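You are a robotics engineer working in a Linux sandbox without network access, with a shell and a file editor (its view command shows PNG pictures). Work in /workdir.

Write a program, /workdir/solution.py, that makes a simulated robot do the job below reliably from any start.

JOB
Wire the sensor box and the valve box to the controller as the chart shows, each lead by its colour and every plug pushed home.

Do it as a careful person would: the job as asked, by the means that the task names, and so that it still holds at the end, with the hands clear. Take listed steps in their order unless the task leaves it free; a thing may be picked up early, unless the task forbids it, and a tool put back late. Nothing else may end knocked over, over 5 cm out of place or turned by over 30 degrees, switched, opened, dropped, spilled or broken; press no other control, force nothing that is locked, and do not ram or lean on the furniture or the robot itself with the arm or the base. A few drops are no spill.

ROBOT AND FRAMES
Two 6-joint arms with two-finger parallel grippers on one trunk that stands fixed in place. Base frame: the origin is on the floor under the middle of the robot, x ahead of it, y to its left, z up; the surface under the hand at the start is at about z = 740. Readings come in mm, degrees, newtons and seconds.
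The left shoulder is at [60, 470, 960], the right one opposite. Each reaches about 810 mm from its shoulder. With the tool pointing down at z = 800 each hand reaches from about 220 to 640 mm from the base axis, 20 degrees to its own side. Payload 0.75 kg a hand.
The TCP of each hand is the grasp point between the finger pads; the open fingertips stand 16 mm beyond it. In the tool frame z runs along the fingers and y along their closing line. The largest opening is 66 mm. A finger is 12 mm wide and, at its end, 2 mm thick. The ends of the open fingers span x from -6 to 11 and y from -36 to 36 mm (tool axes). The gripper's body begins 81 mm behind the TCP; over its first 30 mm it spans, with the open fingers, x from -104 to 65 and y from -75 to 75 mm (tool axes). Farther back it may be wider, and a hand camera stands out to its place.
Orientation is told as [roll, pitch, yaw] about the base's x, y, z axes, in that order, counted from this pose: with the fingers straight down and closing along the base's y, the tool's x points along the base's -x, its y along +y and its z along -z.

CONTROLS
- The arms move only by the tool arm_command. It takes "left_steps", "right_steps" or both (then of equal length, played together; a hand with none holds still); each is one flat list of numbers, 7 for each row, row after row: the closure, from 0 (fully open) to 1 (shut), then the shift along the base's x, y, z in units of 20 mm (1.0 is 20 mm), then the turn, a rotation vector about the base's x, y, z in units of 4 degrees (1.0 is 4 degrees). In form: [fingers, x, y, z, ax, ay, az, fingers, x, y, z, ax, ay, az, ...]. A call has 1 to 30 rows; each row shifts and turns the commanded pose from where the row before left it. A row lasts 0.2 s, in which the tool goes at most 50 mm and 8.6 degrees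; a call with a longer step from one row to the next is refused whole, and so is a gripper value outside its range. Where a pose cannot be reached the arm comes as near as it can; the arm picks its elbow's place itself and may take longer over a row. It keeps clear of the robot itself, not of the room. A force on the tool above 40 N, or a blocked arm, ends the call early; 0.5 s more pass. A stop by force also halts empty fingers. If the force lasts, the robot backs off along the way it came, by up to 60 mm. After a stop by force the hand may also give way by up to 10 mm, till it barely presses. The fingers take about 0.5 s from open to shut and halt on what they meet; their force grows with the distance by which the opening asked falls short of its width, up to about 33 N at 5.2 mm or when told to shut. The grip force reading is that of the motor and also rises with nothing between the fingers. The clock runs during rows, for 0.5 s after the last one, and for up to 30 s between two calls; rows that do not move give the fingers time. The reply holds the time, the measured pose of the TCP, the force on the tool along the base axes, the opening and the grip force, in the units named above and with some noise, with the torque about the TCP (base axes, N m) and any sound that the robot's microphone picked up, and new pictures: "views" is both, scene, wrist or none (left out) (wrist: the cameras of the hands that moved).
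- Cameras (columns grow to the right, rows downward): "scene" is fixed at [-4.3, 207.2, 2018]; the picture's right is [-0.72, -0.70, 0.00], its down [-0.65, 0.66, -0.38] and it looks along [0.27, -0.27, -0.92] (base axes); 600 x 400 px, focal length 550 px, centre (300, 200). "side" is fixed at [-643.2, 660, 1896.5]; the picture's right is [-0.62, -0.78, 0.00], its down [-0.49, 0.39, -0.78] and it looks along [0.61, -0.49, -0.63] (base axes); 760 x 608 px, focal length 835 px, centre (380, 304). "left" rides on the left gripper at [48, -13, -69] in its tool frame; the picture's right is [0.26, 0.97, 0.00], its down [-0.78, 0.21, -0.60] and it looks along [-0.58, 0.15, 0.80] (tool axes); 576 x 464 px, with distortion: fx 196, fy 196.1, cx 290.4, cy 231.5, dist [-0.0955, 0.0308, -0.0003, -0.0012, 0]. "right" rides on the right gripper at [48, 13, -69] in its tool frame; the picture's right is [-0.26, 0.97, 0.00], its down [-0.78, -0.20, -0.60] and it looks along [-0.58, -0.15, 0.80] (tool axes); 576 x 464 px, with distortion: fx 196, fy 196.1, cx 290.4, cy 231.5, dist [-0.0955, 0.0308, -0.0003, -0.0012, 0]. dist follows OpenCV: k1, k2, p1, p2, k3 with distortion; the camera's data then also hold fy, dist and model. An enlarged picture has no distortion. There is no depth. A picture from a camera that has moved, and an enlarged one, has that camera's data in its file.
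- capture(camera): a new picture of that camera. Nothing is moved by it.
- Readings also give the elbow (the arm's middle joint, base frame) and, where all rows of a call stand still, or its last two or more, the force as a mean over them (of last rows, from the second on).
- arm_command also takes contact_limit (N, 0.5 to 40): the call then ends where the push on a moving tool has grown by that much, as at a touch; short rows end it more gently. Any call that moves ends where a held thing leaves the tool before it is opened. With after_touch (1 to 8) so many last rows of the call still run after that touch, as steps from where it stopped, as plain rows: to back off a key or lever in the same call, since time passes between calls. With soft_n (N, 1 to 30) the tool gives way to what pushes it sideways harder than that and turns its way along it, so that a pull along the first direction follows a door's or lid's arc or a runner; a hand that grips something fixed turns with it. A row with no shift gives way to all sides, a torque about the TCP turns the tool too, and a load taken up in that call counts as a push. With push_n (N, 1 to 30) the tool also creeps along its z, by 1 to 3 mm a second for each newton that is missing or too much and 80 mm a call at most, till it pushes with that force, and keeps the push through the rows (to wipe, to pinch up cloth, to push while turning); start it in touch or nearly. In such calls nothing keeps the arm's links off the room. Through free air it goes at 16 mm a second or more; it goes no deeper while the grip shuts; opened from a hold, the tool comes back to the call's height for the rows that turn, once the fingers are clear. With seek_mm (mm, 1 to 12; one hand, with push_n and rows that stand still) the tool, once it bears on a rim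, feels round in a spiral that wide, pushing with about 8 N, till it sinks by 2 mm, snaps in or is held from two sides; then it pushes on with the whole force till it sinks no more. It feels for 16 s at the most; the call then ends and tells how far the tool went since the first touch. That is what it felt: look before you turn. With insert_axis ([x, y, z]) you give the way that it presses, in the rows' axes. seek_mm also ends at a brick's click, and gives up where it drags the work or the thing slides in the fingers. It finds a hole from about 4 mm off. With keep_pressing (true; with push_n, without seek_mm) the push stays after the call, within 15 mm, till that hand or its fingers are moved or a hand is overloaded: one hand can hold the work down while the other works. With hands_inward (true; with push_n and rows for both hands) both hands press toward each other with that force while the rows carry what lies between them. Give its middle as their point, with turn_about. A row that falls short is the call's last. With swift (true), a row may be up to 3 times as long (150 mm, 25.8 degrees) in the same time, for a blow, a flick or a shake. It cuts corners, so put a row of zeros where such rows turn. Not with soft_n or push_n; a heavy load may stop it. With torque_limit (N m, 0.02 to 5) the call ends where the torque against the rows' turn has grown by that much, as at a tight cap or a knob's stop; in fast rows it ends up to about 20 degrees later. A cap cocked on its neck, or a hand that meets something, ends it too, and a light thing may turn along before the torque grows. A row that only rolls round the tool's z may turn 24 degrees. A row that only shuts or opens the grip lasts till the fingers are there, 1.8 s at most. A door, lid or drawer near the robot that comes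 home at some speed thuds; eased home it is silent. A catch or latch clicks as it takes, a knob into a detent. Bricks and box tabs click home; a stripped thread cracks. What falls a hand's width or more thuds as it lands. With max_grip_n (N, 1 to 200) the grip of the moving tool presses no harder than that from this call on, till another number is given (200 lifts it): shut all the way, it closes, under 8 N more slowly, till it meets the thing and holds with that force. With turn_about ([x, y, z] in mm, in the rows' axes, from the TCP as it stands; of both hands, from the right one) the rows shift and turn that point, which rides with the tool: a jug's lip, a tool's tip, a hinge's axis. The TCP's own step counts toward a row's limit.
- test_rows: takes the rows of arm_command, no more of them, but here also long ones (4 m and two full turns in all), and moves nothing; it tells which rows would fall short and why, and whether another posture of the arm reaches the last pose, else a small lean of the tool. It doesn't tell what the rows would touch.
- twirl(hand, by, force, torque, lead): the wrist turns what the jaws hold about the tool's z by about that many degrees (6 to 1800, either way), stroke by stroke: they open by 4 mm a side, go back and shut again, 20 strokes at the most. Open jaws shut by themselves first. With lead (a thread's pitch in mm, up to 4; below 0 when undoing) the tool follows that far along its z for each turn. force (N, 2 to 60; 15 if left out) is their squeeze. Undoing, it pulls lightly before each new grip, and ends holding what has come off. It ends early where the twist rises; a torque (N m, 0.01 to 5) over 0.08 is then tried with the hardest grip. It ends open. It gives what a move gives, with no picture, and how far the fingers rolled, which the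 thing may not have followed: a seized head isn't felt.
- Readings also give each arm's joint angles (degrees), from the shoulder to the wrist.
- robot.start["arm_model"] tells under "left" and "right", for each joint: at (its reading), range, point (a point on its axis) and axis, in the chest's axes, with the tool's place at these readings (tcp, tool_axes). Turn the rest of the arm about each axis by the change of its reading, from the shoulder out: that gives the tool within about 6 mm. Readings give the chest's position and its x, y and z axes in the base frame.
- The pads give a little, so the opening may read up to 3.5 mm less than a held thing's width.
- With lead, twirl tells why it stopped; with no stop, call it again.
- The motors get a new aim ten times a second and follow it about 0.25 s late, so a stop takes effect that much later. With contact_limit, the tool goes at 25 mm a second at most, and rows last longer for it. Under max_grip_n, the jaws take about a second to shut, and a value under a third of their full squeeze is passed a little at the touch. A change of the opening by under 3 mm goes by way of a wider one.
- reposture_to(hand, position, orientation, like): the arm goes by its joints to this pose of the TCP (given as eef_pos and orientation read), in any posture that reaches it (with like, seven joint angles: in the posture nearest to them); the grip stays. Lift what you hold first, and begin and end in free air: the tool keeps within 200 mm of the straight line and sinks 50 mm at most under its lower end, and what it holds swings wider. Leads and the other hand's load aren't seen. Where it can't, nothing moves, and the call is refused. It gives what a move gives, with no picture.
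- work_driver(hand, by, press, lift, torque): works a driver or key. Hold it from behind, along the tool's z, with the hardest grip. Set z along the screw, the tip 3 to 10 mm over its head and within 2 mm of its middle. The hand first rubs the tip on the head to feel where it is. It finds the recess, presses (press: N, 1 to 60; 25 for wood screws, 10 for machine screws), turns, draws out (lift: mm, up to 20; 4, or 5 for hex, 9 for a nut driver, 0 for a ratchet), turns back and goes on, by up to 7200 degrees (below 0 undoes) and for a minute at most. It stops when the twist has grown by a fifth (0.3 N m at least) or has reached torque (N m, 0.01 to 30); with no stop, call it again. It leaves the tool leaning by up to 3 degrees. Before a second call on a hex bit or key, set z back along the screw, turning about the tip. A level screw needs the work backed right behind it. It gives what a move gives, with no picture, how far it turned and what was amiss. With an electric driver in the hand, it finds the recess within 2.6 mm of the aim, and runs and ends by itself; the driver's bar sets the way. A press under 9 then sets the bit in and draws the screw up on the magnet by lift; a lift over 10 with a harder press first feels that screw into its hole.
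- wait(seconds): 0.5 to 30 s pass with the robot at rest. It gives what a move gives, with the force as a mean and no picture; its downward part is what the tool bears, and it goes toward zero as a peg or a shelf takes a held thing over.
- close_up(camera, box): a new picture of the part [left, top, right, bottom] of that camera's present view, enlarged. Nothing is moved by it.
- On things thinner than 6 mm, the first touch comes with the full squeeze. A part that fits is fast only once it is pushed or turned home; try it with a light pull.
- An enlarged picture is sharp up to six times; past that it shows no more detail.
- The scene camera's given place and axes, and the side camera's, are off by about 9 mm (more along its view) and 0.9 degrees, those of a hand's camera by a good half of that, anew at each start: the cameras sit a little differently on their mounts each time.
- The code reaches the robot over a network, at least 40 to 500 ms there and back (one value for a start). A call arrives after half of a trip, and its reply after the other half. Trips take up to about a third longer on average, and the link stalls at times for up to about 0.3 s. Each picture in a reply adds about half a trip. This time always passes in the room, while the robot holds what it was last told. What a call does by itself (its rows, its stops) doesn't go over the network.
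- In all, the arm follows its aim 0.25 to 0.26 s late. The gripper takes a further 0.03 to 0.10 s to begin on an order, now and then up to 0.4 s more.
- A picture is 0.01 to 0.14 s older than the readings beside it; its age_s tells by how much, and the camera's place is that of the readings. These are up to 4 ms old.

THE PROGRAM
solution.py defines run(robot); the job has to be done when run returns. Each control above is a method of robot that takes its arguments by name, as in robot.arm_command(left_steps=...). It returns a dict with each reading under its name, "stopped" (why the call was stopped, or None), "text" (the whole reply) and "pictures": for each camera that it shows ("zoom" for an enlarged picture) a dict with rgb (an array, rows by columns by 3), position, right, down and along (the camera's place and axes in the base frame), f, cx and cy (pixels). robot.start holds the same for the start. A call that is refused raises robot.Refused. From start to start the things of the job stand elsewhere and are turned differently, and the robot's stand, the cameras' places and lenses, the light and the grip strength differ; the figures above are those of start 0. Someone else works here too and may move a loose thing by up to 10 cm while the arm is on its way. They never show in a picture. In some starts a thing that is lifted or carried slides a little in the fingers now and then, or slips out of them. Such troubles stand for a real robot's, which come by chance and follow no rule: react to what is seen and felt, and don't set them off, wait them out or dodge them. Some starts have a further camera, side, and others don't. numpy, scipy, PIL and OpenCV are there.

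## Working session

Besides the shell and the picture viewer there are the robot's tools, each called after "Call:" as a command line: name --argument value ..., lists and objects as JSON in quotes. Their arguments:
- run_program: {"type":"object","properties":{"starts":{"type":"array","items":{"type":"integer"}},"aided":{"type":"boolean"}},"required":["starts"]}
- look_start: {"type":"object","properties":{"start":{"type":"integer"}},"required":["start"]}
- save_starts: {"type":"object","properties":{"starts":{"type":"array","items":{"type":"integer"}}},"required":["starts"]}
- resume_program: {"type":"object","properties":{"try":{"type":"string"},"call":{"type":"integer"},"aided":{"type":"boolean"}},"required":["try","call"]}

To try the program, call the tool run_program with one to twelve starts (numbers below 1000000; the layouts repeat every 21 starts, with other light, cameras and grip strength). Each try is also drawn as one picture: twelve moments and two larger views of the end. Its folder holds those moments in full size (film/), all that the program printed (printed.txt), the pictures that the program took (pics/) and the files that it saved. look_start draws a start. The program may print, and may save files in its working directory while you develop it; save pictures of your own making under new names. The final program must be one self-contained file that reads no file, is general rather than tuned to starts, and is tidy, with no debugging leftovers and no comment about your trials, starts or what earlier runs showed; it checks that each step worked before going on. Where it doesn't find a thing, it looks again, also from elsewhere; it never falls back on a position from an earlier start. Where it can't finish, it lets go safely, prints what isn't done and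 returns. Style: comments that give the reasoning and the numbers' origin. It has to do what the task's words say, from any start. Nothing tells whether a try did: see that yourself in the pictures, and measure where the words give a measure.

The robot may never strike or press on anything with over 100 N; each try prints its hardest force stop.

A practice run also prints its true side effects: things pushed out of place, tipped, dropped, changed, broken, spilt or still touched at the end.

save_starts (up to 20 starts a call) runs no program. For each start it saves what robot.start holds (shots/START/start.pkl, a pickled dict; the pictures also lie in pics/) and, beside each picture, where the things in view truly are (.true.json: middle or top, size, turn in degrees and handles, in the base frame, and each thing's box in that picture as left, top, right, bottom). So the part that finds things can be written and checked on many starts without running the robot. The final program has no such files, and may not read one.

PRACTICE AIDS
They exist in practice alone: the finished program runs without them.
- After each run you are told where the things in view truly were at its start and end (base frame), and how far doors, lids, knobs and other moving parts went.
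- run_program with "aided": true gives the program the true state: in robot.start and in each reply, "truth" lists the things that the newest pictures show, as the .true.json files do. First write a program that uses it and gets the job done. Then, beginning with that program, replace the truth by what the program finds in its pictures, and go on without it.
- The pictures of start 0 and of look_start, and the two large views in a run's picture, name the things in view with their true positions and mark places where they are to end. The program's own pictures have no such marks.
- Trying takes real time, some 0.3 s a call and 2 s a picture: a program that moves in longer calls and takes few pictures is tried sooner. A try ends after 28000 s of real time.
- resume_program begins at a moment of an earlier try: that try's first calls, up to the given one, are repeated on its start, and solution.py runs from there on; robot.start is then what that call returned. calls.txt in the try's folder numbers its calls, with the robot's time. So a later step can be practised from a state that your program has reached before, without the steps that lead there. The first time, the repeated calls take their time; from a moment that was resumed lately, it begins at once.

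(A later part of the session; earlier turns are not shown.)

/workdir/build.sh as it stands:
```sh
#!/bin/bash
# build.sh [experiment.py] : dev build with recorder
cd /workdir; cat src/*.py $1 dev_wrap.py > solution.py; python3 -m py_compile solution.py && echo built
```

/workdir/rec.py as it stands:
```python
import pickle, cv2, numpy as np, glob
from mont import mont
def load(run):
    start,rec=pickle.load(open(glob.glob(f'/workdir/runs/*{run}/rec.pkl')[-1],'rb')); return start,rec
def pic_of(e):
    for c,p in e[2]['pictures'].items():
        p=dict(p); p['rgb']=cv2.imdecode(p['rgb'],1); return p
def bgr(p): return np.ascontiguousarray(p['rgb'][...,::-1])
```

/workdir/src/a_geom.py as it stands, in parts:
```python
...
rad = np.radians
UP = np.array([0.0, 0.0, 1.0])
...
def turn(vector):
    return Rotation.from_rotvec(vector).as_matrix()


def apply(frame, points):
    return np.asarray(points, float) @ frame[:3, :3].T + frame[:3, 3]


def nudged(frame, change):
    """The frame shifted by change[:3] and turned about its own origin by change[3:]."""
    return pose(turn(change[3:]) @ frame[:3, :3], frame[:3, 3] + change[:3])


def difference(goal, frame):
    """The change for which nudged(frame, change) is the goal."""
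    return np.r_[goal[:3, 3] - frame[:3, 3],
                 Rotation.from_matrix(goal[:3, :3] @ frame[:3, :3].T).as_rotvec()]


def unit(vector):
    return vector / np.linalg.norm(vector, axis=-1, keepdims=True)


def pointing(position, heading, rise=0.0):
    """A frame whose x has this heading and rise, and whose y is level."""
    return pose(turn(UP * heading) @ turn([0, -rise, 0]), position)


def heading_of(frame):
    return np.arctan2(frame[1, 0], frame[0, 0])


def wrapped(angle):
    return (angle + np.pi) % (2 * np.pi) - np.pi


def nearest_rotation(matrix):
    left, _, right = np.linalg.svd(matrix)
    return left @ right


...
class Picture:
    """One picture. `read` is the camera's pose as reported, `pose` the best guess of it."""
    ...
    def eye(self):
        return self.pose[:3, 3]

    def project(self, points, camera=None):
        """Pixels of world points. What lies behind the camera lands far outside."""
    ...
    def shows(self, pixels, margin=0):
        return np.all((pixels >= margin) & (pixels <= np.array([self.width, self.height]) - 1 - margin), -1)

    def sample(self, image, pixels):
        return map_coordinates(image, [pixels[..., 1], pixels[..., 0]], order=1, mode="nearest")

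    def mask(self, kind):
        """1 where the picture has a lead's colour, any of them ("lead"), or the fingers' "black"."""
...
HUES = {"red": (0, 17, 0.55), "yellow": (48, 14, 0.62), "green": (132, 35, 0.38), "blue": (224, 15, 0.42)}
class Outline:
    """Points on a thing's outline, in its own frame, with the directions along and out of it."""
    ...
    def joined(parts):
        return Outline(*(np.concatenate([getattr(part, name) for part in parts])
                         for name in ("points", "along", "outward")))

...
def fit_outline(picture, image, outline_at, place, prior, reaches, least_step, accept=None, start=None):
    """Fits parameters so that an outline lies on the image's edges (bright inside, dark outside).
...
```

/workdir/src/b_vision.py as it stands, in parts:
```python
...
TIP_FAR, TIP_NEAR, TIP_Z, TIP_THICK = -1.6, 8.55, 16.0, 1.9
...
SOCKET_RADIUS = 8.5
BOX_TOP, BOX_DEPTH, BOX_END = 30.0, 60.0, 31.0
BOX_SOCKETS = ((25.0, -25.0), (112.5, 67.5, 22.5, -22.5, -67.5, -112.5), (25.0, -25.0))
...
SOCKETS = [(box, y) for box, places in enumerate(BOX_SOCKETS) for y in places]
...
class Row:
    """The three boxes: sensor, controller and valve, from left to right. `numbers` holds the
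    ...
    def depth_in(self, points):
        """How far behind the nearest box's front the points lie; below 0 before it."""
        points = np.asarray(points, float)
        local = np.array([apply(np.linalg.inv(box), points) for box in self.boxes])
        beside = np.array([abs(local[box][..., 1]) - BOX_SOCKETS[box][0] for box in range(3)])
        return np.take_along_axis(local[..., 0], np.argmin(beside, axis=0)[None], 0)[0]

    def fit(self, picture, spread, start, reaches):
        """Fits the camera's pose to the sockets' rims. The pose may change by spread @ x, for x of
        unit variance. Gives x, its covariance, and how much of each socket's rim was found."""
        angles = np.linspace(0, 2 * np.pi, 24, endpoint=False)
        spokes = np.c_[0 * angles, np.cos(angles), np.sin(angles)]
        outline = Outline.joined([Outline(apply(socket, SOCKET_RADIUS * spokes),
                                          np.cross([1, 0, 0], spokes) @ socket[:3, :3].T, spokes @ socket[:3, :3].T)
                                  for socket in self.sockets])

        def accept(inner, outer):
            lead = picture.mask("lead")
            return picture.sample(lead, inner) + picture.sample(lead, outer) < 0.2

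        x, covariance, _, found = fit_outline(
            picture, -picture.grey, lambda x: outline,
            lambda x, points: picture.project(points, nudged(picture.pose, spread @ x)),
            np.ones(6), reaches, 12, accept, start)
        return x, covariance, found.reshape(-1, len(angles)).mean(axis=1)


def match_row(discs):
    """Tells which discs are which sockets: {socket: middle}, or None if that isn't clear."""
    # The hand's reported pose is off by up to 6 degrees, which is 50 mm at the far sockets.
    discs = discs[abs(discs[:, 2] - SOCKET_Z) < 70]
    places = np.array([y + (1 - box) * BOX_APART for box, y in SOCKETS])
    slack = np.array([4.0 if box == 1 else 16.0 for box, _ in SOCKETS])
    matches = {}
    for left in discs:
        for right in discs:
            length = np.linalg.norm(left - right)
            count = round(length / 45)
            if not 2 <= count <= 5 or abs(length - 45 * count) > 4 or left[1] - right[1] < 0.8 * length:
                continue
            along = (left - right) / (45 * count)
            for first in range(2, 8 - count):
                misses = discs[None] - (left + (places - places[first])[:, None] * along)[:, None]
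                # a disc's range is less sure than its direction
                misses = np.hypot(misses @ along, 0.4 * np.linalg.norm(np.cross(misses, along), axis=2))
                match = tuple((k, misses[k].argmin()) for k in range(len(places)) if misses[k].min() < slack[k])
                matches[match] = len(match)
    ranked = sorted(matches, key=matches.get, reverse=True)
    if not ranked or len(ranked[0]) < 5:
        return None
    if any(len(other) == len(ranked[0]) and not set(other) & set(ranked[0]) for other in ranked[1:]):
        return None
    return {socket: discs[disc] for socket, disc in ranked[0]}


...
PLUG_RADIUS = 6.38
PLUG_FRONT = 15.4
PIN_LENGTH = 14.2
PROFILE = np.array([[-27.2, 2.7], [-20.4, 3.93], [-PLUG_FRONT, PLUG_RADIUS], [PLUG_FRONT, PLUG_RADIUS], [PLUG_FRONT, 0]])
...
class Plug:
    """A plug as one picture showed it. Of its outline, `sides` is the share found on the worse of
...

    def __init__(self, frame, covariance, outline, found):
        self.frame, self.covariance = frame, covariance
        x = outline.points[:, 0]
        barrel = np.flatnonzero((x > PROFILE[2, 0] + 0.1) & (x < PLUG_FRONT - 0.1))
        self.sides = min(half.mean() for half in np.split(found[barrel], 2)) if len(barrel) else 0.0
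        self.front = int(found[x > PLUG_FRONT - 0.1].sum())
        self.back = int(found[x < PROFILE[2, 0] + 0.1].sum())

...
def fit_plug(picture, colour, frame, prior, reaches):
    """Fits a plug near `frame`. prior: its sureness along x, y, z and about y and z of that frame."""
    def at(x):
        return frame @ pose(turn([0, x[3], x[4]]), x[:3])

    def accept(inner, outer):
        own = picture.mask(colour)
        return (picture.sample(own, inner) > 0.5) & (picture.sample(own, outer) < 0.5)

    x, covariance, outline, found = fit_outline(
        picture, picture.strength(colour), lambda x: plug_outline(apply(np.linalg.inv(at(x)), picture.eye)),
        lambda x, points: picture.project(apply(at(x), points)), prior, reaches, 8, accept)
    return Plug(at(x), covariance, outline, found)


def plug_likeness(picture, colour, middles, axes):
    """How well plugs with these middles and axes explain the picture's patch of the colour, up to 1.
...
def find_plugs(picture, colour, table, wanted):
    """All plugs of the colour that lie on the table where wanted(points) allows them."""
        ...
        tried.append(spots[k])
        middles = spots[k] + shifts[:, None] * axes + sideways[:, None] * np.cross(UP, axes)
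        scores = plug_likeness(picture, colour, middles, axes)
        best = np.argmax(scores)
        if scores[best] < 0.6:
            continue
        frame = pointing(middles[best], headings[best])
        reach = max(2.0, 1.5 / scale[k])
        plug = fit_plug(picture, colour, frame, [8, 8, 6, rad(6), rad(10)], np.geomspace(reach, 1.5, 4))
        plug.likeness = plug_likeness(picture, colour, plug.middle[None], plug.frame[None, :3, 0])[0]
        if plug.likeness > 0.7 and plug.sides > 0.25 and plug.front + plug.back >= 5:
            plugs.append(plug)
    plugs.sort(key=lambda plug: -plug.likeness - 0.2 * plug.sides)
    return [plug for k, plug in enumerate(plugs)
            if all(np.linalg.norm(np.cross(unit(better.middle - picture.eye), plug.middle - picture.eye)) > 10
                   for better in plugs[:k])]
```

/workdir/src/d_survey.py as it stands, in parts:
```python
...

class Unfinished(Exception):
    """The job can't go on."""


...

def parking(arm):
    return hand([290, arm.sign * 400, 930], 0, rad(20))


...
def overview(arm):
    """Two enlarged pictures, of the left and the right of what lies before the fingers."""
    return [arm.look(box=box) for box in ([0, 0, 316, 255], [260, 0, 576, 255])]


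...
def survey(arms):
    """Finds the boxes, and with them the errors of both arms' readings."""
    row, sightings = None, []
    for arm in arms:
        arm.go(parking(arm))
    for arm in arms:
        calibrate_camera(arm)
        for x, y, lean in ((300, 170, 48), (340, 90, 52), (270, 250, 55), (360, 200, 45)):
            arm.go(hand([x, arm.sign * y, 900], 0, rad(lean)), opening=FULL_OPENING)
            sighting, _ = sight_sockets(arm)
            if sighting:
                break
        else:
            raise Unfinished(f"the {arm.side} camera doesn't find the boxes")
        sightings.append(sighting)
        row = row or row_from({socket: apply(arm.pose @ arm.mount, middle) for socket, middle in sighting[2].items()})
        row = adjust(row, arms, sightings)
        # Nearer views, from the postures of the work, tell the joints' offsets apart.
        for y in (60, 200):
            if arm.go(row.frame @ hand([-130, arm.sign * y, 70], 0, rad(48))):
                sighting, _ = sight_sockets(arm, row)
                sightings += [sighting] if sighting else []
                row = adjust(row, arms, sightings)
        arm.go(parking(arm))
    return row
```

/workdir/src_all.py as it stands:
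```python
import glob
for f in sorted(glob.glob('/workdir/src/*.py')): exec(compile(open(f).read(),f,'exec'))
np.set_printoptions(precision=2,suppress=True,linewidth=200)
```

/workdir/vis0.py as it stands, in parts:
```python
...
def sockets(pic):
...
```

```bash
cd /workdir
python3 - <<'EOF'
import pickle,numpy as np
from rec import *
start,rec=load('008_start1')
for s in('left','right'):
    m=start['arm_model'][s]; print(m['range']); print(np.round(m['axis'],2).tolist()); print(m['point'])
EOF
cat > src/c_arm.py <<'EOF'


# ---------------------------------------------------------------- an arm

FULL_OPENING = 66.0
HAND_DOWN = np.diag([-1.0, 1.0, -1.0])       # the tool's axes when its orientation reads zero
JOINTS = [0, 1, 3, 4, 5, 6]                  # of the seven that are read, the third is fixed
PLAY = rad([0.2, 0.5, 0.33, 0, 0, 0])        # half the lag that a joint shows on turning round
OFFSET_DOUBT = rad([1.2, 1.2, 1.2, 3.5, 2.5, 3.5])   # "mostly 2 to 6 degrees", mainly in the wrist


class Unfinished(Exception):
    """The job can't go on."""


def hand(position, heading=0.0, lean=0.0):
    """The tool's pose with the fingers leaning forward by `lean` from straight down."""
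    return pointing(position, heading, lean) @ pose(HAND_DOWN)


class Arm:
    """One arm, moved in true poses.

    Its true joint angles are the read ones plus `offsets`, which the camera measures on the boxes.
    Its motors reach an angle only if they are aimed past it: by `sag` for the weight, which is
    learnt from the readings, and by PLAY in the direction of travel for the friction."""

    def __init__(self, robot, side):
        self.robot, self.side = robot, side
        self.sign = 1 if side == "left" else -1
        start, model = robot.start, robot.start["arm_model"][side]
        chest = pose(nearest_rotation(np.array(start["chest axes"]).T), start["chest position"])
        self.zero = rad(model["at"])[JOINTS]
        self.limits = rad(model["range"])[JOINTS]
        self.pivots = apply(chest, np.array(model["point"])[JOINTS])
        self.axes = unit(np.array(model["axis"])[JOINTS]) @ chest[:3, :3].T
        self.tool = chest @ pose(nearest_rotation(np.array(model["tool_axes"]).T), model["tcp"])
        self.offsets, self.doubt = np.zeros(6), np.diag(OFFSET_DOUBT ** 2)
        self.sag, self.joints = np.zeros(6), self.zero
        self.aim = self.take(start)
        self.whole_view = Picture(start["pictures"][side])
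        self.told_mount = self.mount = np.linalg.inv(self.aim) @ self.whole_view.read
        self.asked = FULL_OPENING

    # -- kinematics

    def chain(self, joints):
        """The tool's pose at these joint angles, and its change per radian of each of them."""
        frame, axes, pivots = np.eye(4), [], []
        for axis, pivot, angle in zip(self.axes, self.pivots, joints - self.zero):
            axes.append(frame[:3, :3] @ axis)
            pivots.append(apply(frame, pivot))
            rotation = turn(axis * angle)
            frame = frame @ pose(rotation, pivot - rotation @ pivot)
        frame = frame @ self.tool
        return frame, np.r_[np.cross(axes, frame[:3, 3] - np.array(pivots)).T, np.array(axes).T]

    def solve(self, goal, joints):
        """The joint angles for a pose, near the given ones, or None if there are none."""
        for _ in range(40):
            frame, slopes = self.chain(joints)
            miss = difference(goal, frame)
            if np.abs(miss * [1, 1, 1, 300, 300, 300]).max() < 0.005:
                return joints
            step = np.linalg.lstsq(slopes, miss, rcond=None)[0]
            joints = joints + step / max(1.0, np.abs(step).max() / 0.35)
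        return None

    def reach_margin(self, goal):
        """By how many mm the wrist could go farther from the shoulder; below 0 if out of reach."""
        shoulder, elbow, wrist = self.pivots[[1, 2, 4]]
        length = np.linalg.norm(elbow - shoulder) + np.linalg.norm(wrist - elbow)
        return length - np.linalg.norm(apply(goal @ np.linalg.inv(self.tool), wrist) - shoulder)

    def allows(self, joints):
        """Whether true joint angles are well within range, with the wrist bent the usual way.
        A straight wrist would have to spin for the smallest sideways turn."""
        read = joints - self.offsets
        return (np.all((read > self.limits[:, 0] + rad(5)) & (read < self.limits[:, 1] - rad(5)))
                and min(read[4], joints[4]) > rad(7) and abs(read[3]) < rad(125))

    def posture(self, goal):
        """The true joint angles for a pose, or None if the arm can't take it."""
        joints = self.solve(goal, self.zero) if self.reach_margin(goal) > 8 else None
        if joints is None:
            return None
        if joints[4] < 0:
            joints = joints * [1, 1, 1, 1, -1, 1] + np.pi * np.array([0, 0, 0, 1, 0, 1])
        joints = wrapped(joints)
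        return joints if self.allows(joints) else None

    def strain(self, goal):
        """0 for an easy pose, more for a stretched arm or a nearly straight wrist, inf if impossible."""
        joints = self.posture(goal)
        if joints is None:
            return np.inf
        return max(0, 1 - self.reach_margin(goal) / 60) ** 2 * 6 + max(0, 1 - joints[4] / rad(25)) ** 2 * 6

    @property
    def pose(self):
        return self.chain(self.joints + self.offsets)[0]

    # -- readings

    def take(self, reply):
        """Notes a reply's readings and gives the tool's pose as read."""
        rotation = Rotation.from_euler("xyz", reply[self.side + "_orientation"], degrees=True).as_matrix()
        read = pose(rotation @ HAND_DOWN, reply[self.side + "_eef_pos"])
        self.update_joints(read, rad(reply[self.side + "_joint angles"])[JOINTS])
        self.opening = reply[self.side + "_gripper_width"]
        self.force = np.array(reply[self.side + "_wrist_force"])
        self.stopped, self.heard = reply["stopped"], str(reply.get("heard"))
        return read

    def update_joints(self, read, rough):
        # The pose is read finer than the joints. The offsets drift by some tenths of a degree for
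        # each radian that the posture changes.
        joints = self.solve(read, rough)
        joints = rough if joints is None else joints
        travel = np.abs(joints - self.joints)[:5].max()
        self.doubt = self.doubt + np.eye(6) * (rad(0.25) ** 2 * travel + rad(0.03) ** 2)
        self.joints = joints

    def look(self, spots=None, box=None):
        """An enlarged picture from the hand: round some world points, or of a box of its view."""
        if box is None:
            size = np.array([self.whole_view.width, self.whole_view.height])
            pixels = np.clip(self.whole_view.project(spots, self.pose @ self.mount), 0, size)
            low, high = pixels.min(axis=0), pixels.max(axis=0)
            half = size / 2 * np.clip(((high - low) / size).max(), 1 / 6, 1.0)
            middle = np.clip((low + high) / 2, half, size - half)
            box = [int(round(edge)) for edge in np.r_[middle - half, middle + half]]
        picture = Picture(self.robot.close_up(camera=self.side, box=box)["pictures"]["zoom"])
        self.update_joints(picture.read @ np.linalg.inv(self.told_mount), self.joints)
        picture.pose = self.pose @ self.mount
        return picture

    def correct(self, picture, row):
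        """Corrects the offsets, and the picture's pose, by the sockets in the picture.
        Gives how much of each socket's rim was found."""
        tool, slopes = self.chain(self.joints + self.offsets)
        slopes[:3] += np.cross(slopes[3:].T, picture.eye - tool[:3, 3]).T
        root = np.linalg.cholesky(self.doubt)
        x, covariance, rims = row.fit(picture, slopes @ root)
        if rims.max() < 0.3:
            return 0 * rims
        self.offsets = self.offsets + root @ x
        # Errors of the boxes' model don't average out over pictures, so some doubt always stays.
        self.doubt = root @ covariance @ root.T + np.eye(6) * rad(0.03) ** 2
        picture.pose = self.pose @ self.mount
        return rims

    # -- moving

    def send(self, aims, rest=2, **options):
        """Aims the motors at these poses, one a row, and then holds still for `rest` rows."""
        closure = float(np.clip(1 - self.asked / FULL_OPENING, 0, 1))
        rows = []
        for aim in aims:
            step = difference(aim, self.aim)
            count = int(np.ceil(max(np.linalg.norm(step[:3]) / 45, np.linalg.norm(step[3:]) / rad(8), 0.1)))
            rows += [[closure, *(step[:3] / 20 / count), *(step[3:] / rad(4) / count)]] * count
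            self.aim = aim
        rows += [[closure, 0, 0, 0, 0, 0, 0]] * rest
        for first in range(0, len(rows), 30):
            steps = [float(number) for row in rows[first:first + 30] for number in row]
            read = self.take(self.robot.arm_command(**{self.side + "_steps": steps}, **options))
            if self.stopped:                 # a stop aims the motors at where the arm stands
                self.aim = read
                return False
        return True

    def follow(self, path, learn):
        """Goes through these read joint angles, one set a row, making up for sag and friction."""
        aimed = self.solve(self.aim, self.joints + self.sag)
        drag = side = np.clip(0 if aimed is None else aimed - self.joints - self.sag, -PLAY, PLAY)
        steps = np.diff(np.r_[[self.joints], path], axis=0)
        ahead = steps.copy()                 # how far each joint still goes before it turns round
        for k in range(len(steps) - 2, -1, -1):
            ahead[k] += np.where(ahead[k] * ahead[k + 1] > 0, ahead[k + 1], 0)
        aims = []
        for joints, way in zip(path, ahead):
            side = np.where(abs(way) > rad(0.03), PLAY * np.sign(way), side)
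            drag = (drag + side) / 2         # a sudden change would swing the joint past its place
            aims.append(self.chain(joints + self.sag + drag)[0])
        done = self.send(aims)
        if done and learn:
            self.sag = self.sag + 0.6 * np.clip(path[-1] - self.joints, -rad(1.5), rad(1.5))
        return done

    def path_to(self, goals, pace):
        """Read joint angles through true poses, `pace` mm a row and slower toward the end. The way
        is straight where the joints allow it. None if a pose can't be reached."""
        frame, joints, path = self.pose, self.joints + self.offsets, []
        for goal in goals:
            change = difference(goal, frame)
            length = max(np.linalg.norm(change[:3]), np.linalg.norm(change[3:]) * 250, 0.01)
            left = [0.0]
            while left[-1] < length:
                gentle = min(0.7, length / 12) + 0.7 * left[-1] if goal is goals[-1] else pace
                left.append(left[-1] + min(pace, gentle))
            shares, leg = 1 - np.array(left[-2::-1]) / left[-1], [joints]
            for share in shares:
                leg.append(self.solve(nudged(frame, share * change), leg[-1]))
                if leg[-1] is None or not self.allows(leg[-1]):
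                    end = self.posture(goal)
                    if end is None:
                        return None
                    leg = [joints, *(joints + shares[:, None] * (end - joints))]
                    break
            path += leg[1:]
            frame, joints = goal, leg[-1]
        return np.array(path) - self.offsets

    def go(self, *goals, pace=30.0, opening=None, within=None, learn=True):
        """Moves through true poses; with `within`, corrects till the tool is that near the last.
        Tells whether it got there unhindered."""
        if opening is not None:
            self.asked = opening
        for _ in range(4):
            path = self.path_to(goals, pace)
            if path is None or not self.follow(path, learn):
                return False
            if within is None or np.linalg.norm(self.pose[:3, 3] - goals[-1][:3, 3]) < within:
                break
            goals = goals[-1:]
        return True

    def grip(self, opening):
        self.asked = opening
        self.send([], rest=4)                # the fingers need up to 0.9 s
EOF
python3 - <<'EOF'
s=open('/workdir/src/b_vision.py').read()
a=s.index("    def fit(self, picture, spread"); b=s.index("def match_row")
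s=s[:a]+'''    def fit(self, picture, spread):
        """Fits the camera's pose to the sockets' rims. The pose may change by spread @ x, for x of
        unit variance. Gives x, its covariance, and how much of each socket's rim was found."""
        angles = np.linspace(0, 2 * np.pi, 32, endpoint=False)
        spokes = np.c_[0 * angles, np.cos(angles), np.sin(angles)]
        outline = Outline.joined([Outline(apply(socket, SOCKET_RADIUS * spokes),
                                          np.cross([1, 0, 0], spokes) @ socket[:3, :3].T, spokes @ socket[:3, :3].T)
                                  for socket in self.sockets])
        shown = picture.shows(picture.project(outline.points))
        if shown.sum() < 10:
            return np.zeros(6), np.eye(6), np.zeros(len(SOCKETS))
        lead = cv2.dilate(picture.mask("lead"), np.ones((3, 3)))

        def place(x, points):
            return picture.project(points, nudged(picture.pose, spread @ x))

        # Fingers and plugs hide much of the rims, so first try all shifts of up to 8 mm for the
        # one that has the most dark just inside the rims and light just outside.
        shifts = np.mgrid[0:1, -8:8.1:0.8, -8:8.1:0.8].reshape(3, -1).T @ self.frame[:3, :3].T
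        inner, outer = (picture.project((outline.points + side * outline.outward)[shown] + shifts[:, None])
                        for side in (-1.2, 1.2))
        dark, light = picture.sample(picture.grey, inner), picture.sample(picture.grey, outer)
        free = picture.sample(lead, inner) + picture.sample(lead, outer) < 0.2
        contrast = (free * np.clip((light - dark) / (light + dark + 10), -0.1, 0.25)).sum(axis=1)
        shift = shifts[np.argmax(contrast * (1 - 0.02 * np.linalg.norm(shifts, axis=1)))]
        rim = outline.points[shown][::4]
        wanted, pixel = picture.project(rim + shift), picture.f / np.linalg.norm(rim - picture.eye, axis=1).min()
        start = least_squares(lambda x: np.r_[(place(x, rim) - wanted).ravel() / pixel, x], np.zeros(6)).x
        x, covariance, _, found = fit_outline(
            picture, -picture.grey, lambda x: outline, place, np.ones(6), np.geomspace(max(1.5 * pixel, 3), 1.5, 3), 8,
            lambda inner, outer: picture.sample(lead, inner) + picture.sample(lead, outer) < 0.2, start)
        return x, covariance, found.reshape(-1, len(angles)).mean(axis=1)


'''+s[b:]
s=s.replace('''    def __init__(self, frame, covariance, outline, found):
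        self.frame, self.covariance = frame, covariance
''','''    def __init__(self, frame, outline, found):
        self.frame, self.edges = frame, int(found.sum())
''')
s=s.replace("x, covariance, outline, found = fit_outline(\n        picture, picture.strength","x, _, outline, found = fit_outline(\n        picture, picture.strength").replace("Plug(at(x), covariance, outline, found)","Plug(at(x), outline, found)")
s=s.replace("[8, 8, 6, rad(6), rad(10)]","[8, 8, 6, rad(3), rad(10)]")
s+='''

def find_held(picture, colour, expected):
    """The plug between the fingers, which may have slid or tipped there, or None."""
    along, up, tip = np.mgrid[-14:14.1:2, -6:8.1:2, -rad(48):rad(49):rad(6)].reshape(3, -1)
    middles = apply(expected, np.c_[along, 0 * up, up])
    axes = np.c_[np.cos(tip), 0 * tip, np.sin(tip)] @ expected[:3, :3].T
    likely = np.argsort(-plug_likeness(picture, colour, middles, axes))[:12:3]
    guesses = [expected] + [expected @ pointing([along[k], 0, up[k]], 0, tip[k]) for k in likely]
    pixel = picture.f / np.linalg.norm(expected[:3, 3] - picture.eye)
    # The flat fingers keep the plug in their middle plane.
    plugs = [fit_plug(picture, colour, guess, [5, 0.3, 4, rad(12), rad(1.5)], np.geomspace(2 * pixel, 2, 5))
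             for guess in guesses]
    best = max(plugs, key=lambda plug: plug.edges + 2 * (plug is plugs[0]))
    note('held', [(p.edges, p.front, p.back) for p in plugs])
    return best if best.front >= 4 and best.back >= 8 else None


def find_gap(picture, colour, socket):
    """How far the front of a plug in this socket stands off the box, or None if none is seen."""
    pixel = picture.f / np.linalg.norm(socket[:3, 3] - picture.eye)
    plugs = [fit_plug(picture, colour, socket @ pose(position=[-PLUG_FRONT - gap, 0, 0]),
                      [3, 0.4, 0.4, rad(2), rad(2)], np.geomspace(max(1.5 * pixel, 2), 1.5, 4)) for gap in (0, 4, 8, 12)]
    best = max(plugs, key=lambda plug: plug.edges)
    gap = -apply(np.linalg.inv(socket), best.middle)[0] - PLUG_FRONT
    note('gap', colour, gap, best.edges, best.sides, best.front, best.back)
    return gap if best.edges >= 25 and best.front + best.back >= 8 and gap < PIN_LENGTH else None
'''
open('/workdir/src/b_vision.py','w').write(s)

s=open('/workdir/src/d_survey.py').read()
a=s.index("class Unfinished"); b=s.index("def parking")
s=s[:a]+s[b:]
s=s.replace("    row, sightings = None, []\n","    row, sightings = None, []\n").replace('''        arm.go(parking(arm))
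    return row''','''        arm.go(parking(arm))
    return row''')
open('/workdir/src/d_survey.py','w').write(s)
EOF
cat > src/e_job.py <<'EOF'


# ---------------------------------------------------------------- the job

WIRING = {"red": (0, 2), "yellow": (1, 4), "green": (5, 8), "blue": (7, 9)}
PIN_TIP = PLUG_FRONT + PIN_LENGTH
RESTING = 6.0                                # a lying plug's axis above the table
CARRYING = 66.0                              # ... and a carried one's: it clears the seated plugs
GRIPPED = (8.5, 12.6)                        # the 12 mm barrel, as the opening may read it
AJAR = 21.0                                  # 4 mm of air on each side of the barrel


def lifted(frame, height):
    return nudged(frame, np.r_[UP * height, 0, 0, 0])


def around(frame, half):
    """The corners of a block about a frame's origin."""
    return apply(frame, np.mgrid[-1:2:2, -1:2:2, -1:2:2].reshape(3, -1).T * half)


def grasp(lean, backward=False, along=0.0):
    """The tool's pose in a lying plug's frame: the fingertips are on the table, and the stretch of
    their pads that meets the barrel is centred `along` from the barrel's middle."""
    height = TIP_Z * np.cos(lean) + TIP_NEAR * np.sin(lean) - RESTING
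    middle = height * np.tan(lean) - (TIP_FAR + TIP_NEAR) / 2 / np.cos(lean)
    return pointing([along, 0, 0], np.pi * backward) @ hand([-middle, 0, height], 0, lean)


def hand_points(opening):
    """Points on the fingers, the camera and the gripper's body, in the tool frame."""
    fingers = [(x, side * (opening / 2 + y), TIP_Z - up) for up in range(0, 70, 7) for side in (1, -1)
               for x in (TIP_FAR - 0.35 * up, TIP_NEAR + 0.19 * up) for y in (0, TIP_THICK + 0.43 * up)]
    camera = [(x, y, -62) for x in (30, 68) for y in (-35, 0, 35)]
    body = [(x, y, -81) for x in (-104, -50, 0, 65) for y in (-75, -25, 25, 75)]
    return np.array(fingers + camera + body, float)


class Job:
    def __init__(self, robot):
        self.arms = [Arm(robot, side) for side in ("left", "right")]
        self.active = None
        self.seated = set()                  # the sockets whose plugs are home
        self.loose = {colour: [] for colour in HUES}
        self.setbacks = []                   # where a pick or a plugging went wrong

    def colour_of(self, socket):
        return next(colour for colour, ends in WIRING.items() if socket in ends)

    def open_ends(self, colour):
        return [socket for socket in WIRING[colour] if socket not in self.seated]

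    # -- room to move

    def use(self, arm):
        """Only one arm works at a time; the other waits aside."""
        if self.active not in (None, arm):
            self.park(self.active)
        self.active = arm

    def park(self, arm):
        self.travel(arm, parking(arm), opening=FULL_OPENING)

    def travel(self, arm, goal, **options):
        """Goes to a pose by a way above the leads and the boxes."""
        safe = self.row.table + 110
        ends = [lifted(frame, safe - frame[2, 3]) for frame in (arm.pose, goal) if frame[2, 3] < safe - 10]
        return arm.go(*(end for end in ends if arm.posture(end) is not None), goal, **options)

    def clearance(self, tool, opening):
        """The hand's least distance from the boxes and the seated plugs."""
        points, least = apply(tool, hand_points(opening)), np.inf
        for box, frame in enumerate(self.row.boxes):
            half = BOX_SOCKETS[box][0] + BOX_END
            low, high = np.array([0, -half, -100]), np.array([BOX_DEPTH, half, BOX_TOPS[box]])
            local = apply(np.linalg.inv(frame), points)
            least = min(least, np.linalg.norm(local - np.clip(local, low, high), axis=1).min())
        for socket in self.seated:
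            local = apply(np.linalg.inv(self.row.sockets[socket]), points)
            local[:, 0] -= np.clip(local[:, 0], PROFILE[0, 0] - PLUG_FRONT + 4, 0)
            least = min(least, np.linalg.norm(local, axis=1).min() - PLUG_RADIUS)
        return least

    def pick_cost(self, arm, tool):
        """What it costs to have the hand here at the table, and 35 mm higher for its last look."""
        room = min(self.clearance(lifted(tool, height), AJAR) for height in (0, 18, 35))
        if room < 2:
            return np.inf
        return max(arm.strain(tool), arm.strain(lifted(tool, 50))) + max(0, 10 - room) / 4

    def way_in(self, arm, held, socket):
        """The cheapest way to have the held plug home: (cost, the tool's pose). A plug may go in
        rolled about its own axis; that brings the wrist nearer to the shoulder."""
        best = (np.inf, None)
        for roll in (0, 10, 20, 30, 40):
            if roll / 15 < best[0]:
                plug = self.row.sockets[socket] @ pose(turn([-arm.sign * rad(roll), 0, 0]), [-PLUG_FRONT, 0, 0])
                tool = plug @ np.linalg.inv(held)
                before = nudged(tool, np.r_[-40 * plug[:3, 0], 0, 0, 0])
                if self.clearance(tool, 2 * PLUG_RADIUS) > 2 and arm.reach_margin(tool) > 20:
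                    best = min(best, (roll / 15 + max(arm.strain(tool), arm.strain(before)), tool), key=lambda way: way[0])
        return best

    def best_grasp(self, plug, socket):
        """The cheapest grasp of a lying plug that also brings it home: (cost, arm, grasp)."""
        best = (np.inf, None, None)
        for lean in (25, 20, 30, 15, 35, 10):
            for arm in self.arms:
                # At 25 degrees the camera sees both the pin and the socket between the fingers.
                cost = abs(lean - 25) / 10 + 0.3 * (arm is not self.active)
                hold = grasp(rad(lean), along=-1.0)
                if cost < best[0]:
                    cost += self.pick_cost(arm, plug @ hold)
                if cost < best[0]:
                    cost += self.way_in(arm, np.linalg.inv(hold), socket)[0]
                if cost < best[0]:
                    best = (cost, arm, hold)
        return best

    # -- looking

    def plugs_in(self, picture, colour):
        def on_bench(points):
            return (self.row.depth_in(points) < 10) & (points[:, 0] > 120) & (abs(points[:, 1]) < 620)

        plugs = find_plugs(picture, colour, self.row.table, on_bench)
        homes = [apply(self.row.sockets[socket], [-PLUG_FRONT, 0, 0]) for socket in WIRING[colour] if socket in self.seated]
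        plugs = [plug for plug in plugs if all(
            np.linalg.norm(np.cross(unit(plug.middle - picture.eye), home - picture.eye)) > 12 for home in homes)]
        for plug in plugs:
            # other cables where the fingers have to come down
            sides = apply(plug.frame, np.mgrid[-9:7.1:2, -1:2:2, -4:-3].reshape(3, -1).T * [1, 11, 1])
            top = apply(plug.frame, np.mgrid[-14:15:2, 0:1, 5:6].reshape(3, -1).T)
            plug.clutter = (picture.sample(picture.mask("lead"), picture.project(sides)).mean()
                            + picture.sample(picture.mask("lead") - picture.mask(colour), picture.project(top)).mean())
            plug.frame = pointing(plug.middle, heading_of(plug.frame))
        return plugs

    def look_over(self, arm, y, back=220.0, lean=40.0):
        """Looks at the table from before the boxes, at y along their row, and notes the plugs."""
        self.use(arm)
        stations = [self.row.frame @ hand([-back, y + arm.sign * aside, 145], 0, rad(lean - less))
                    for aside in (0, 60, 120, 180) for less in (0, 12, 24)]
        station = next((frame for frame in stations if arm.strain(frame) < 2), None)
        if station is None or not self.travel(arm, station, opening=FULL_OPENING):
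            return
        pictures = overview(arm)
        for picture in pictures:
            arm.correct(picture, self.row)
        for picture in pictures:
            picture.pose = arm.pose @ arm.mount
        for colour in HUES:
            if self.open_ends(colour):
                seen = [plug for picture in pictures for plug in self.plugs_in(picture, colour)]
                self.remember(colour, sorted(seen, key=lambda plug: -plug.edges))
        note('over', arm.side, {c: [(*p.middle.round().tolist(), round(np.degrees(heading_of(p.frame))), p.edges, round(float(p.clutter), 2)) for p in v] for c, v in self.loose.items() if v})

    def remember(self, colour, seen):
        """Keeps as many plugs as the lead has loose ends: those just seen, then those seen before."""
        kept = []
        for plug in seen + self.loose[colour]:
            if all(np.linalg.norm((plug.middle - other.middle)[:2]) > (11 if plug in seen else 25) for other in kept):
                kept.append(plug)
        self.loose[colour] = kept[:len(self.open_ends(colour))]

    def search(self):
        """Looks from more and more places till a loose plug is known."""
        for back, lean, aside in ((220, 40, 110), (260, 12, 110), (160, 20, 40), (160, 20, 230), (250, 20, 300), (130, 5, 130)):
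            for arm in sorted(self.arms, key=lambda arm: arm is not self.active):
                self.look_over(arm, arm.sign * aside, back, lean)
                if any(self.loose.values()):
                    return
        raise Unfinished("no loose plug is to be seen")

    def gap_at(self, arm, socket):
        """Looks at a socket from above its plug: the plug's distance from home, or None."""
        self.use(arm)
        frame = self.row.sockets[socket]
        views = [frame @ pose(turn([-arm.sign * rad(roll), 0, 0])) @ hand([-back, 0, 75], 0, rad(lean))
                 for back, lean in ((75, 38), (50, 25), (110, 48)) for roll in (0, 20, 35)]
        for view in [view for view in views if arm.strain(view) < 3][:3]:
            if self.travel(arm, view, opening=FULL_OPENING):
                picture = arm.look(around(frame @ pose(position=[-20, 0, 0]), [30, 32, 12]))
                if arm.correct(picture, self.row)[socket] > 0.2:
                    gap = find_gap(picture, self.colour_of(socket), frame)
                    if gap is not None:
                        return gap
        return None

    # -- handling a plug

    def holding(self, arm):
        return GRIPPED[0] < arm.opening < GRIPPED[1]

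    def pick(self, arm, colour, plug, hold):
        """Picks up a lying plug. Gives its pose in the tool frame, or None."""
        self.use(arm)
        self.loose[colour].remove(plug)
        if not self.travel(arm, lifted(plug.frame @ hold, 35), opening=AJAR + 9):
            return None
        seen = self.plugs_in(arm.look(around(plug.frame, [48, 35, 8])), colour)
        near = [found for found in seen if np.linalg.norm(found.middle - plug.middle) < 14
                and abs(wrapped(heading_of(found.frame) - heading_of(plug.frame))) < rad(15)]
        note('hover', colour, plug.middle, [(p.middle.round(1).tolist(), round(np.degrees(heading_of(p.frame))), p.edges, round(float(p.clutter), 2)) for p in seen], truly(arm, colour))
        if not near:                         # it has been moved
            self.remember(colour, seen)
            return None
        tool = near[0].frame @ hold
        # The fingertips stop just above the barrel, and then go on until they rest on the table.
        if not (arm.go(lifted(tool, 14), opening=AJAR, within=2.0) and arm.go(lifted(tool, -1.5), learn=False)):
            return None
        note('down', (np.linalg.inv(near[0].frame) @ arm.pose)[:3, 3] - hold[:3, 3], arm.force)
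        arm.grip(0)
        held = np.linalg.inv(arm.pose) @ near[0].frame
        note('grip', arm.opening)
        if not self.holding(arm):            # nothing, or a cable as well
            arm.grip(AJAR)
            arm.go(lifted(tool, 35))
            return None
        # Shutting has pushed the plug into the fingers' middle plane.
        axis = unit(held[:3, 0] * [1, 0, 1])
        across = np.array([0, np.sign(held[1, 1]), 0])
        return pose(np.c_[axis, across, np.cross(axis, across)], held[:3, 3] * [1, 0, 1])

    def carry(self, arm, held, goal):
        """Lifts the held plug, and takes it over the other leads to the tool pose `goal`."""
        ends = [lifted(frame, self.row.table + CARRYING - (frame @ held)[2, 3]) for frame in (arm.pose, goal)]
        return arm.go(*(end for end in ends if arm.posture(end) is not None), goal, pace=20.0) and self.holding(arm)

    def let_go(self, arm):
        arm.grip(AJAR + 2)
        arm.go(arm.pose @ pose(position=[0, 0, -45]), learn=False)

    def lay_down(self, arm, held):
        """Sets whatever is still in the fingers down, a little before the boxes."""
        if arm.opening > 1.0:
            tool = arm.pose
            back = max(0.0, self.row.depth_in(tool[:3, 3]) + 95)
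            tool = nudged(tool, np.r_[-back * self.row.frame[:3, 0], 0, 0, 0])
            ends = np.r_[apply(tool @ held, [[PIN_TIP, 0, -2], [-PLUG_FRONT, 0, -RESTING]]), apply(tool, hand_points(AJAR))]
            arm.go(tool, lifted(tool, self.row.table + 3 - ends[:, 2].min()), pace=15.0, learn=False)
        self.let_go(arm)

    def push(self, arm, socket, held):
        """Feels for the hole and pushes the plug in. Tells whether it snapped home."""
        frame = self.row.sockets[socket]
        # 8 N leave a plug 4 mm short of home and 14 N seat it; from 17 N on, a pin that has
        # missed the hole tips the plug in the fingers.
        for force, seek in ((14, 5), (18, 1), (23, 1)):
            arm.send([], rest=3, push_n=force, seek_mm=seek, insert_axis=frame[:3, 0].tolist())
            tip = apply(np.linalg.inv(frame) @ arm.pose @ held, [PIN_TIP, 0, 0])
            note('push', force, tip, arm.heard, arm.opening, truly(arm, self.colour_of(socket)))
            if "snap" in arm.heard:
                return True
            if tip[0] < 5 or not self.holding(arm):
                break
        return False

    def plug_in(self, arm, colour, held, socket):
        """Takes the held plug to its socket and pushes it home, or else lays it down again."""
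        frame = self.row.sockets[socket]

        def before(gap):
            """The tool's pose with the pin's tip this far before the socket."""
            return nudged(home, np.r_[-(PIN_LENGTH + gap) * frame[:3, 0], 0, 0, 0])

        home = self.way_in(arm, held, socket)[1]
        ready = home is not None and self.carry(arm, held, before(16))
        for _ in range(4):
            if not ready:
                break
            picture = arm.look(np.r_[around(arm.pose @ held, [32, 12, 10]), around(frame, [1, 16, 16])])
            rims = arm.correct(picture, self.row)
            plug = find_held(picture, colour, arm.pose @ held)
            if plug is None:
                break
            note('slip', difference(np.linalg.inv(arm.pose) @ plug.frame, held) * [1, 1, 1, 57, 57, 57], 'rim', rims[socket], truly(arm, colour))
            held = np.linalg.inv(arm.pose) @ plug.frame
            home = self.way_in(arm, held, socket)[1]
            if home is None:
                break
            # Coming straight in leaves each joint's friction on the side it has during the push.
            for _ in range(3):
                ready = arm.go(before(9)) and arm.go(before(3))
                tip = apply(np.linalg.inv(frame) @ arm.pose @ held, [PIN_TIP, 0, 0])
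                note('tip', tip)
                if not ready or np.hypot(*tip[1:]) < 1.8:
                    break
            if ready and self.holding(arm) and self.push(arm, socket, held):
                self.let_go(arm)
                return True
            ready = arm.go(before(16), pace=8.0, learn=False) and self.holding(arm)
        self.lay_down(arm, held)
        return False

    # -- choosing

    def next_step(self):
        """The loose plug to take next, with its socket, arm and grasp."""
        steps = []
        for colour, plugs in self.loose.items():
            ends = self.open_ends(colour)
            # The left plug goes to the left socket, so that the lead doesn't cross itself.
            plugs = sorted(plugs, key=lambda plug: -plug.middle[1])
            pairs = zip(plugs, ends) if len(plugs) == len(ends) else ((plug, end) for plug in plugs for end in ends)
            for plug, socket in pairs:
                # A seated plug and its cable hang over what lies before the socket.
                others = [other.middle for lying in self.loose.values() for other in lying if other is not plug]
                local = apply(np.linalg.inv(self.row.sockets[socket]), np.reshape(others, (-1, 3)))
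                covered = (np.clip((45 - abs(local[:, 1])) / 25, 0, 1) * np.clip((local[:, 0] + 150) / 70, 0, 1)).sum()
                failed = sum(np.linalg.norm(plug.middle - place) < 25 for place in self.setbacks)
                cost, arm, hold = self.best_grasp(plug.frame, socket)
                cost = min(cost, 20) * 0.3 + 2 * covered + 8 * plug.clutter + 2 * failed + (len(plugs) < len(ends))
                steps.append((cost + 0.5 * (arm is not self.active), colour, plug, socket, arm, hold))
        note('steps', [(round(float(s[0]), 1), s[3]) for s in steps])
        return min(steps, key=lambda step: step[0])[1:]

    def work(self):
        self.row = survey(self.arms)
        for arm in self.arms[::-1]:
            self.look_over(arm, arm.sign * 110)
        for _ in range(30):
            if len(self.seated) == 8:
                break
            if not any(self.loose.values()):
                self.search()
            colour, plug, socket, arm, hold = self.next_step()
            if arm is None:
                raise Unfinished("out of reach")
            note('STEP', colour, socket, arm.side, plug.middle, np.degrees(np.arcsin(hold[0, 2])))
            held = self.pick(arm, colour, plug, hold)
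            if held is not None and self.plug_in(arm, colour, held, socket):
                self.seated.add(socket)
                self.remember(colour, [])
            else:
                note('SETBACK')
                self.setbacks.append(plug.middle)
            if len(self.seated) < 8:
                self.look_over(arm, arm.sign * 110)
        for socket in sorted(self.seated, reverse=self.active.sign < 0):
            self.gap_at(self.arms[socket > 4], socket)


def run(robot):
    job = Job(robot)
    try:
        job.work()
    except Unfinished as reason:
        print("Not done:", reason)
    job.park(job.active)
    print(sorted(job.seated), len(job.setbacks))
EOF
sed -i 's/^BOX_TOP, BOX_DEPTH, BOX_END = .*/BOX_TOPS = (58.0, 31.0, 58.0)                # with the sensor and the valve that stand on them\nBOX_DEPTH, BOX_END = 70.0, 31.0/' src/b_vision.py
cat >> dev_wrap.py <<'EOF'
def truly(arm, colour):
    return [(*[int(v) for v in t['centre']], int(t['yaw'] + 90), t['tilt'] - 90) for t in (arm.robot.truth or []) if t['name'] == colour + ' lab plug']
EOF
cat >> src_all.py <<'EOF'
def note(*a): print(*a)
def truly(*a): return ''
EOF
./build.sh; cat > t14.py <<'EOF'
exec(open('src_all.py').read())
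from rec import *
import time
start,rec=load('008_start1')
class R: pass
r=R(); r.start=start
j=Job(r); j.row=Row([514.6,40,776,0,0,0,0,0,0,0])
for l in (0,10,25,35): print(grasp(rad(l))[:3,3])
for a in j.arms: print(np.degrees(a.posture(parking(a))))
for p,h,s in (((428,258),27,0),((456,204),27,2),((402,134),23,1),((425,79),23,4),((382,12),-9,5),((375,-49),-7,8),((452,-176),4,7),((455,-235),4,9),((380,-235),30,9),((340,240),-30,0),((450,100),105,4),((450,100),142,4)):
    t=time.time(); c,a,hold=j.best_grasp(pointing([*p,746],rad(h)),s)
    if a is None: print(p,None); continue
    tool=j.way_in(a,np.linalg.inv(hold),s)[1]
    print(p,h,s,round(c,2),a.side,np.degrees(np.arcsin(hold[0,2])).round(),np.degrees(a.posture(pointing([*p,746],rad(h))@hold)).round(),'roll',np.degrees(np.arcsin(tool[2,1])).round(),np.degrees(a.posture(tool)).round(),round(time.time()-t,2))
EOF
python3 t14.py
```

```text
[[-175.0, 175.0], [-104.0, 70.0], [0.0, 0.0], [2.0, 178.0], [-175.0, 175.0], [-105.0, 126.0], [-175.0, 175.0]]
[[0.0, 0.0, -1.0], [0.78, 0.63, 0.0], [0.0, 0.0, 0.0], [0.78, 0.63, 0.0], [-0.62, 0.77, 0.15], [0.78, 0.63, -0.0], [0.01, -0.02, 1.0]]
[[60.0, 470.0, -48.0], [60.0, 470.0, 0.0], [60.0, 470.0, 0.0], [137.8, 373.9, 279.7], [262.2, 220.0, 250.7], [324.5, 143.1, 236.2], [323.0, 144.9, 131.5]]
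[[-175.0, 175.0], [-104.0, 70.0], [0.0, 0.0], [2.0, 178.0], [-175.0, 175.0], [-105.0, 126.0], [-175.0, 175.0]]
[[0.0, 0.0, 1.0], [-0.87, 0.49, 0.0], [0.0, 0.0, 0.0], [-0.87, 0.49, 0.0], [0.48, 0.87, 0.12], [-0.87, 0.49, 0.0], [-0.01, -0.02, -1.0]]
[[60.0, -470.0, -48.1], [60.0, -470.0, 0.0], [60.0, -470.0, 0.0], [135.1, -335.0, 264.0], [231.7, -161.5, 287.9], [279.9, -74.8, 299.9], [278.8, -76.7, 195.2]]
built
[ 3.48  0.   10.  ]
[ 1.55  0.   11.24]
[-1.81  0.   12.11]
[-4.17  0.   12.01]
[ 23.41 -28.81 145.33 -10.94  45.58  29.81]
[ 23.42 -28.74 145.29 -10.95  45.55  29.81]
(428, 258) 27 0 0.6 left 25.0 [ 41.  32. 112. -44.  34. 105.] roll 0.0 [ 27.  29. 110. -31.  22.  54.] 0.05
(456, 204) 27 2 0.3 left 25.0 [ 44.  39.  98. -37.  41.  99.] roll 0.0 [ 42.  40.  88. -28.  36.  63.] 0.04
(402, 134) 23 1 0.3 left 25.0 [ 55.  40.  94. -35.  45. 103.] roll 0.0 [ 33.  32. 103. -31.  27.  59.] 0.04
(425, 79) 23 4 0.3 left 25.0 [ 56.  49.  76. -31.  54.  97.] roll 0.0 [ 49.  51.  66. -25.  49.  63.] 0.05
(382, 12) -9 5 0.97 left 25.0 [ 62.  48.  79. -30.  42.  74.] roll -10.0 [ 50.  53.  62. -19.  43.  64.] 0.21
(375, -49) -7 8 0.3 right 25.0 [ 62.  45.  84. -33.  47.  91.] roll 0.0 [ 41.  39.  90. -29.  36.  62.] 0.06
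(452, -176) 4 7 0.3 right 25.0 [ 43.  36. 103. -38.  26.  72.] roll 0.0 [ 48.  49.  69. -25.  48.  63.] 0.05
(455, -235) 4 9 0.62 right 25.0 [ 37.  32. 112. -44.  19.  72.] roll 0.0 [ 36.  34.  99. -30.  30.  61.] 0.03
(380, -235) 30 9 1.82 right 15.0 [ 37.  26. 122.  -6.  18.  13.] roll 0.0 [ 34.  37.  90. -13.  41.  43.] 0.07
(340, 240) -30 0 2.5 left 15.0 [ 41.  22. 129. -12.  14.  22.] roll 0.0 [ 25.  31. 102. -11.  34.  34.] 0.06
(450, 100) 105 4 3.34 left 10.0 [ 45.  59.  53.  -5.  77. 152.] roll -10.0 [43. 52. 61.  1. 53. 43.] 0.04
(450, 100) None
```

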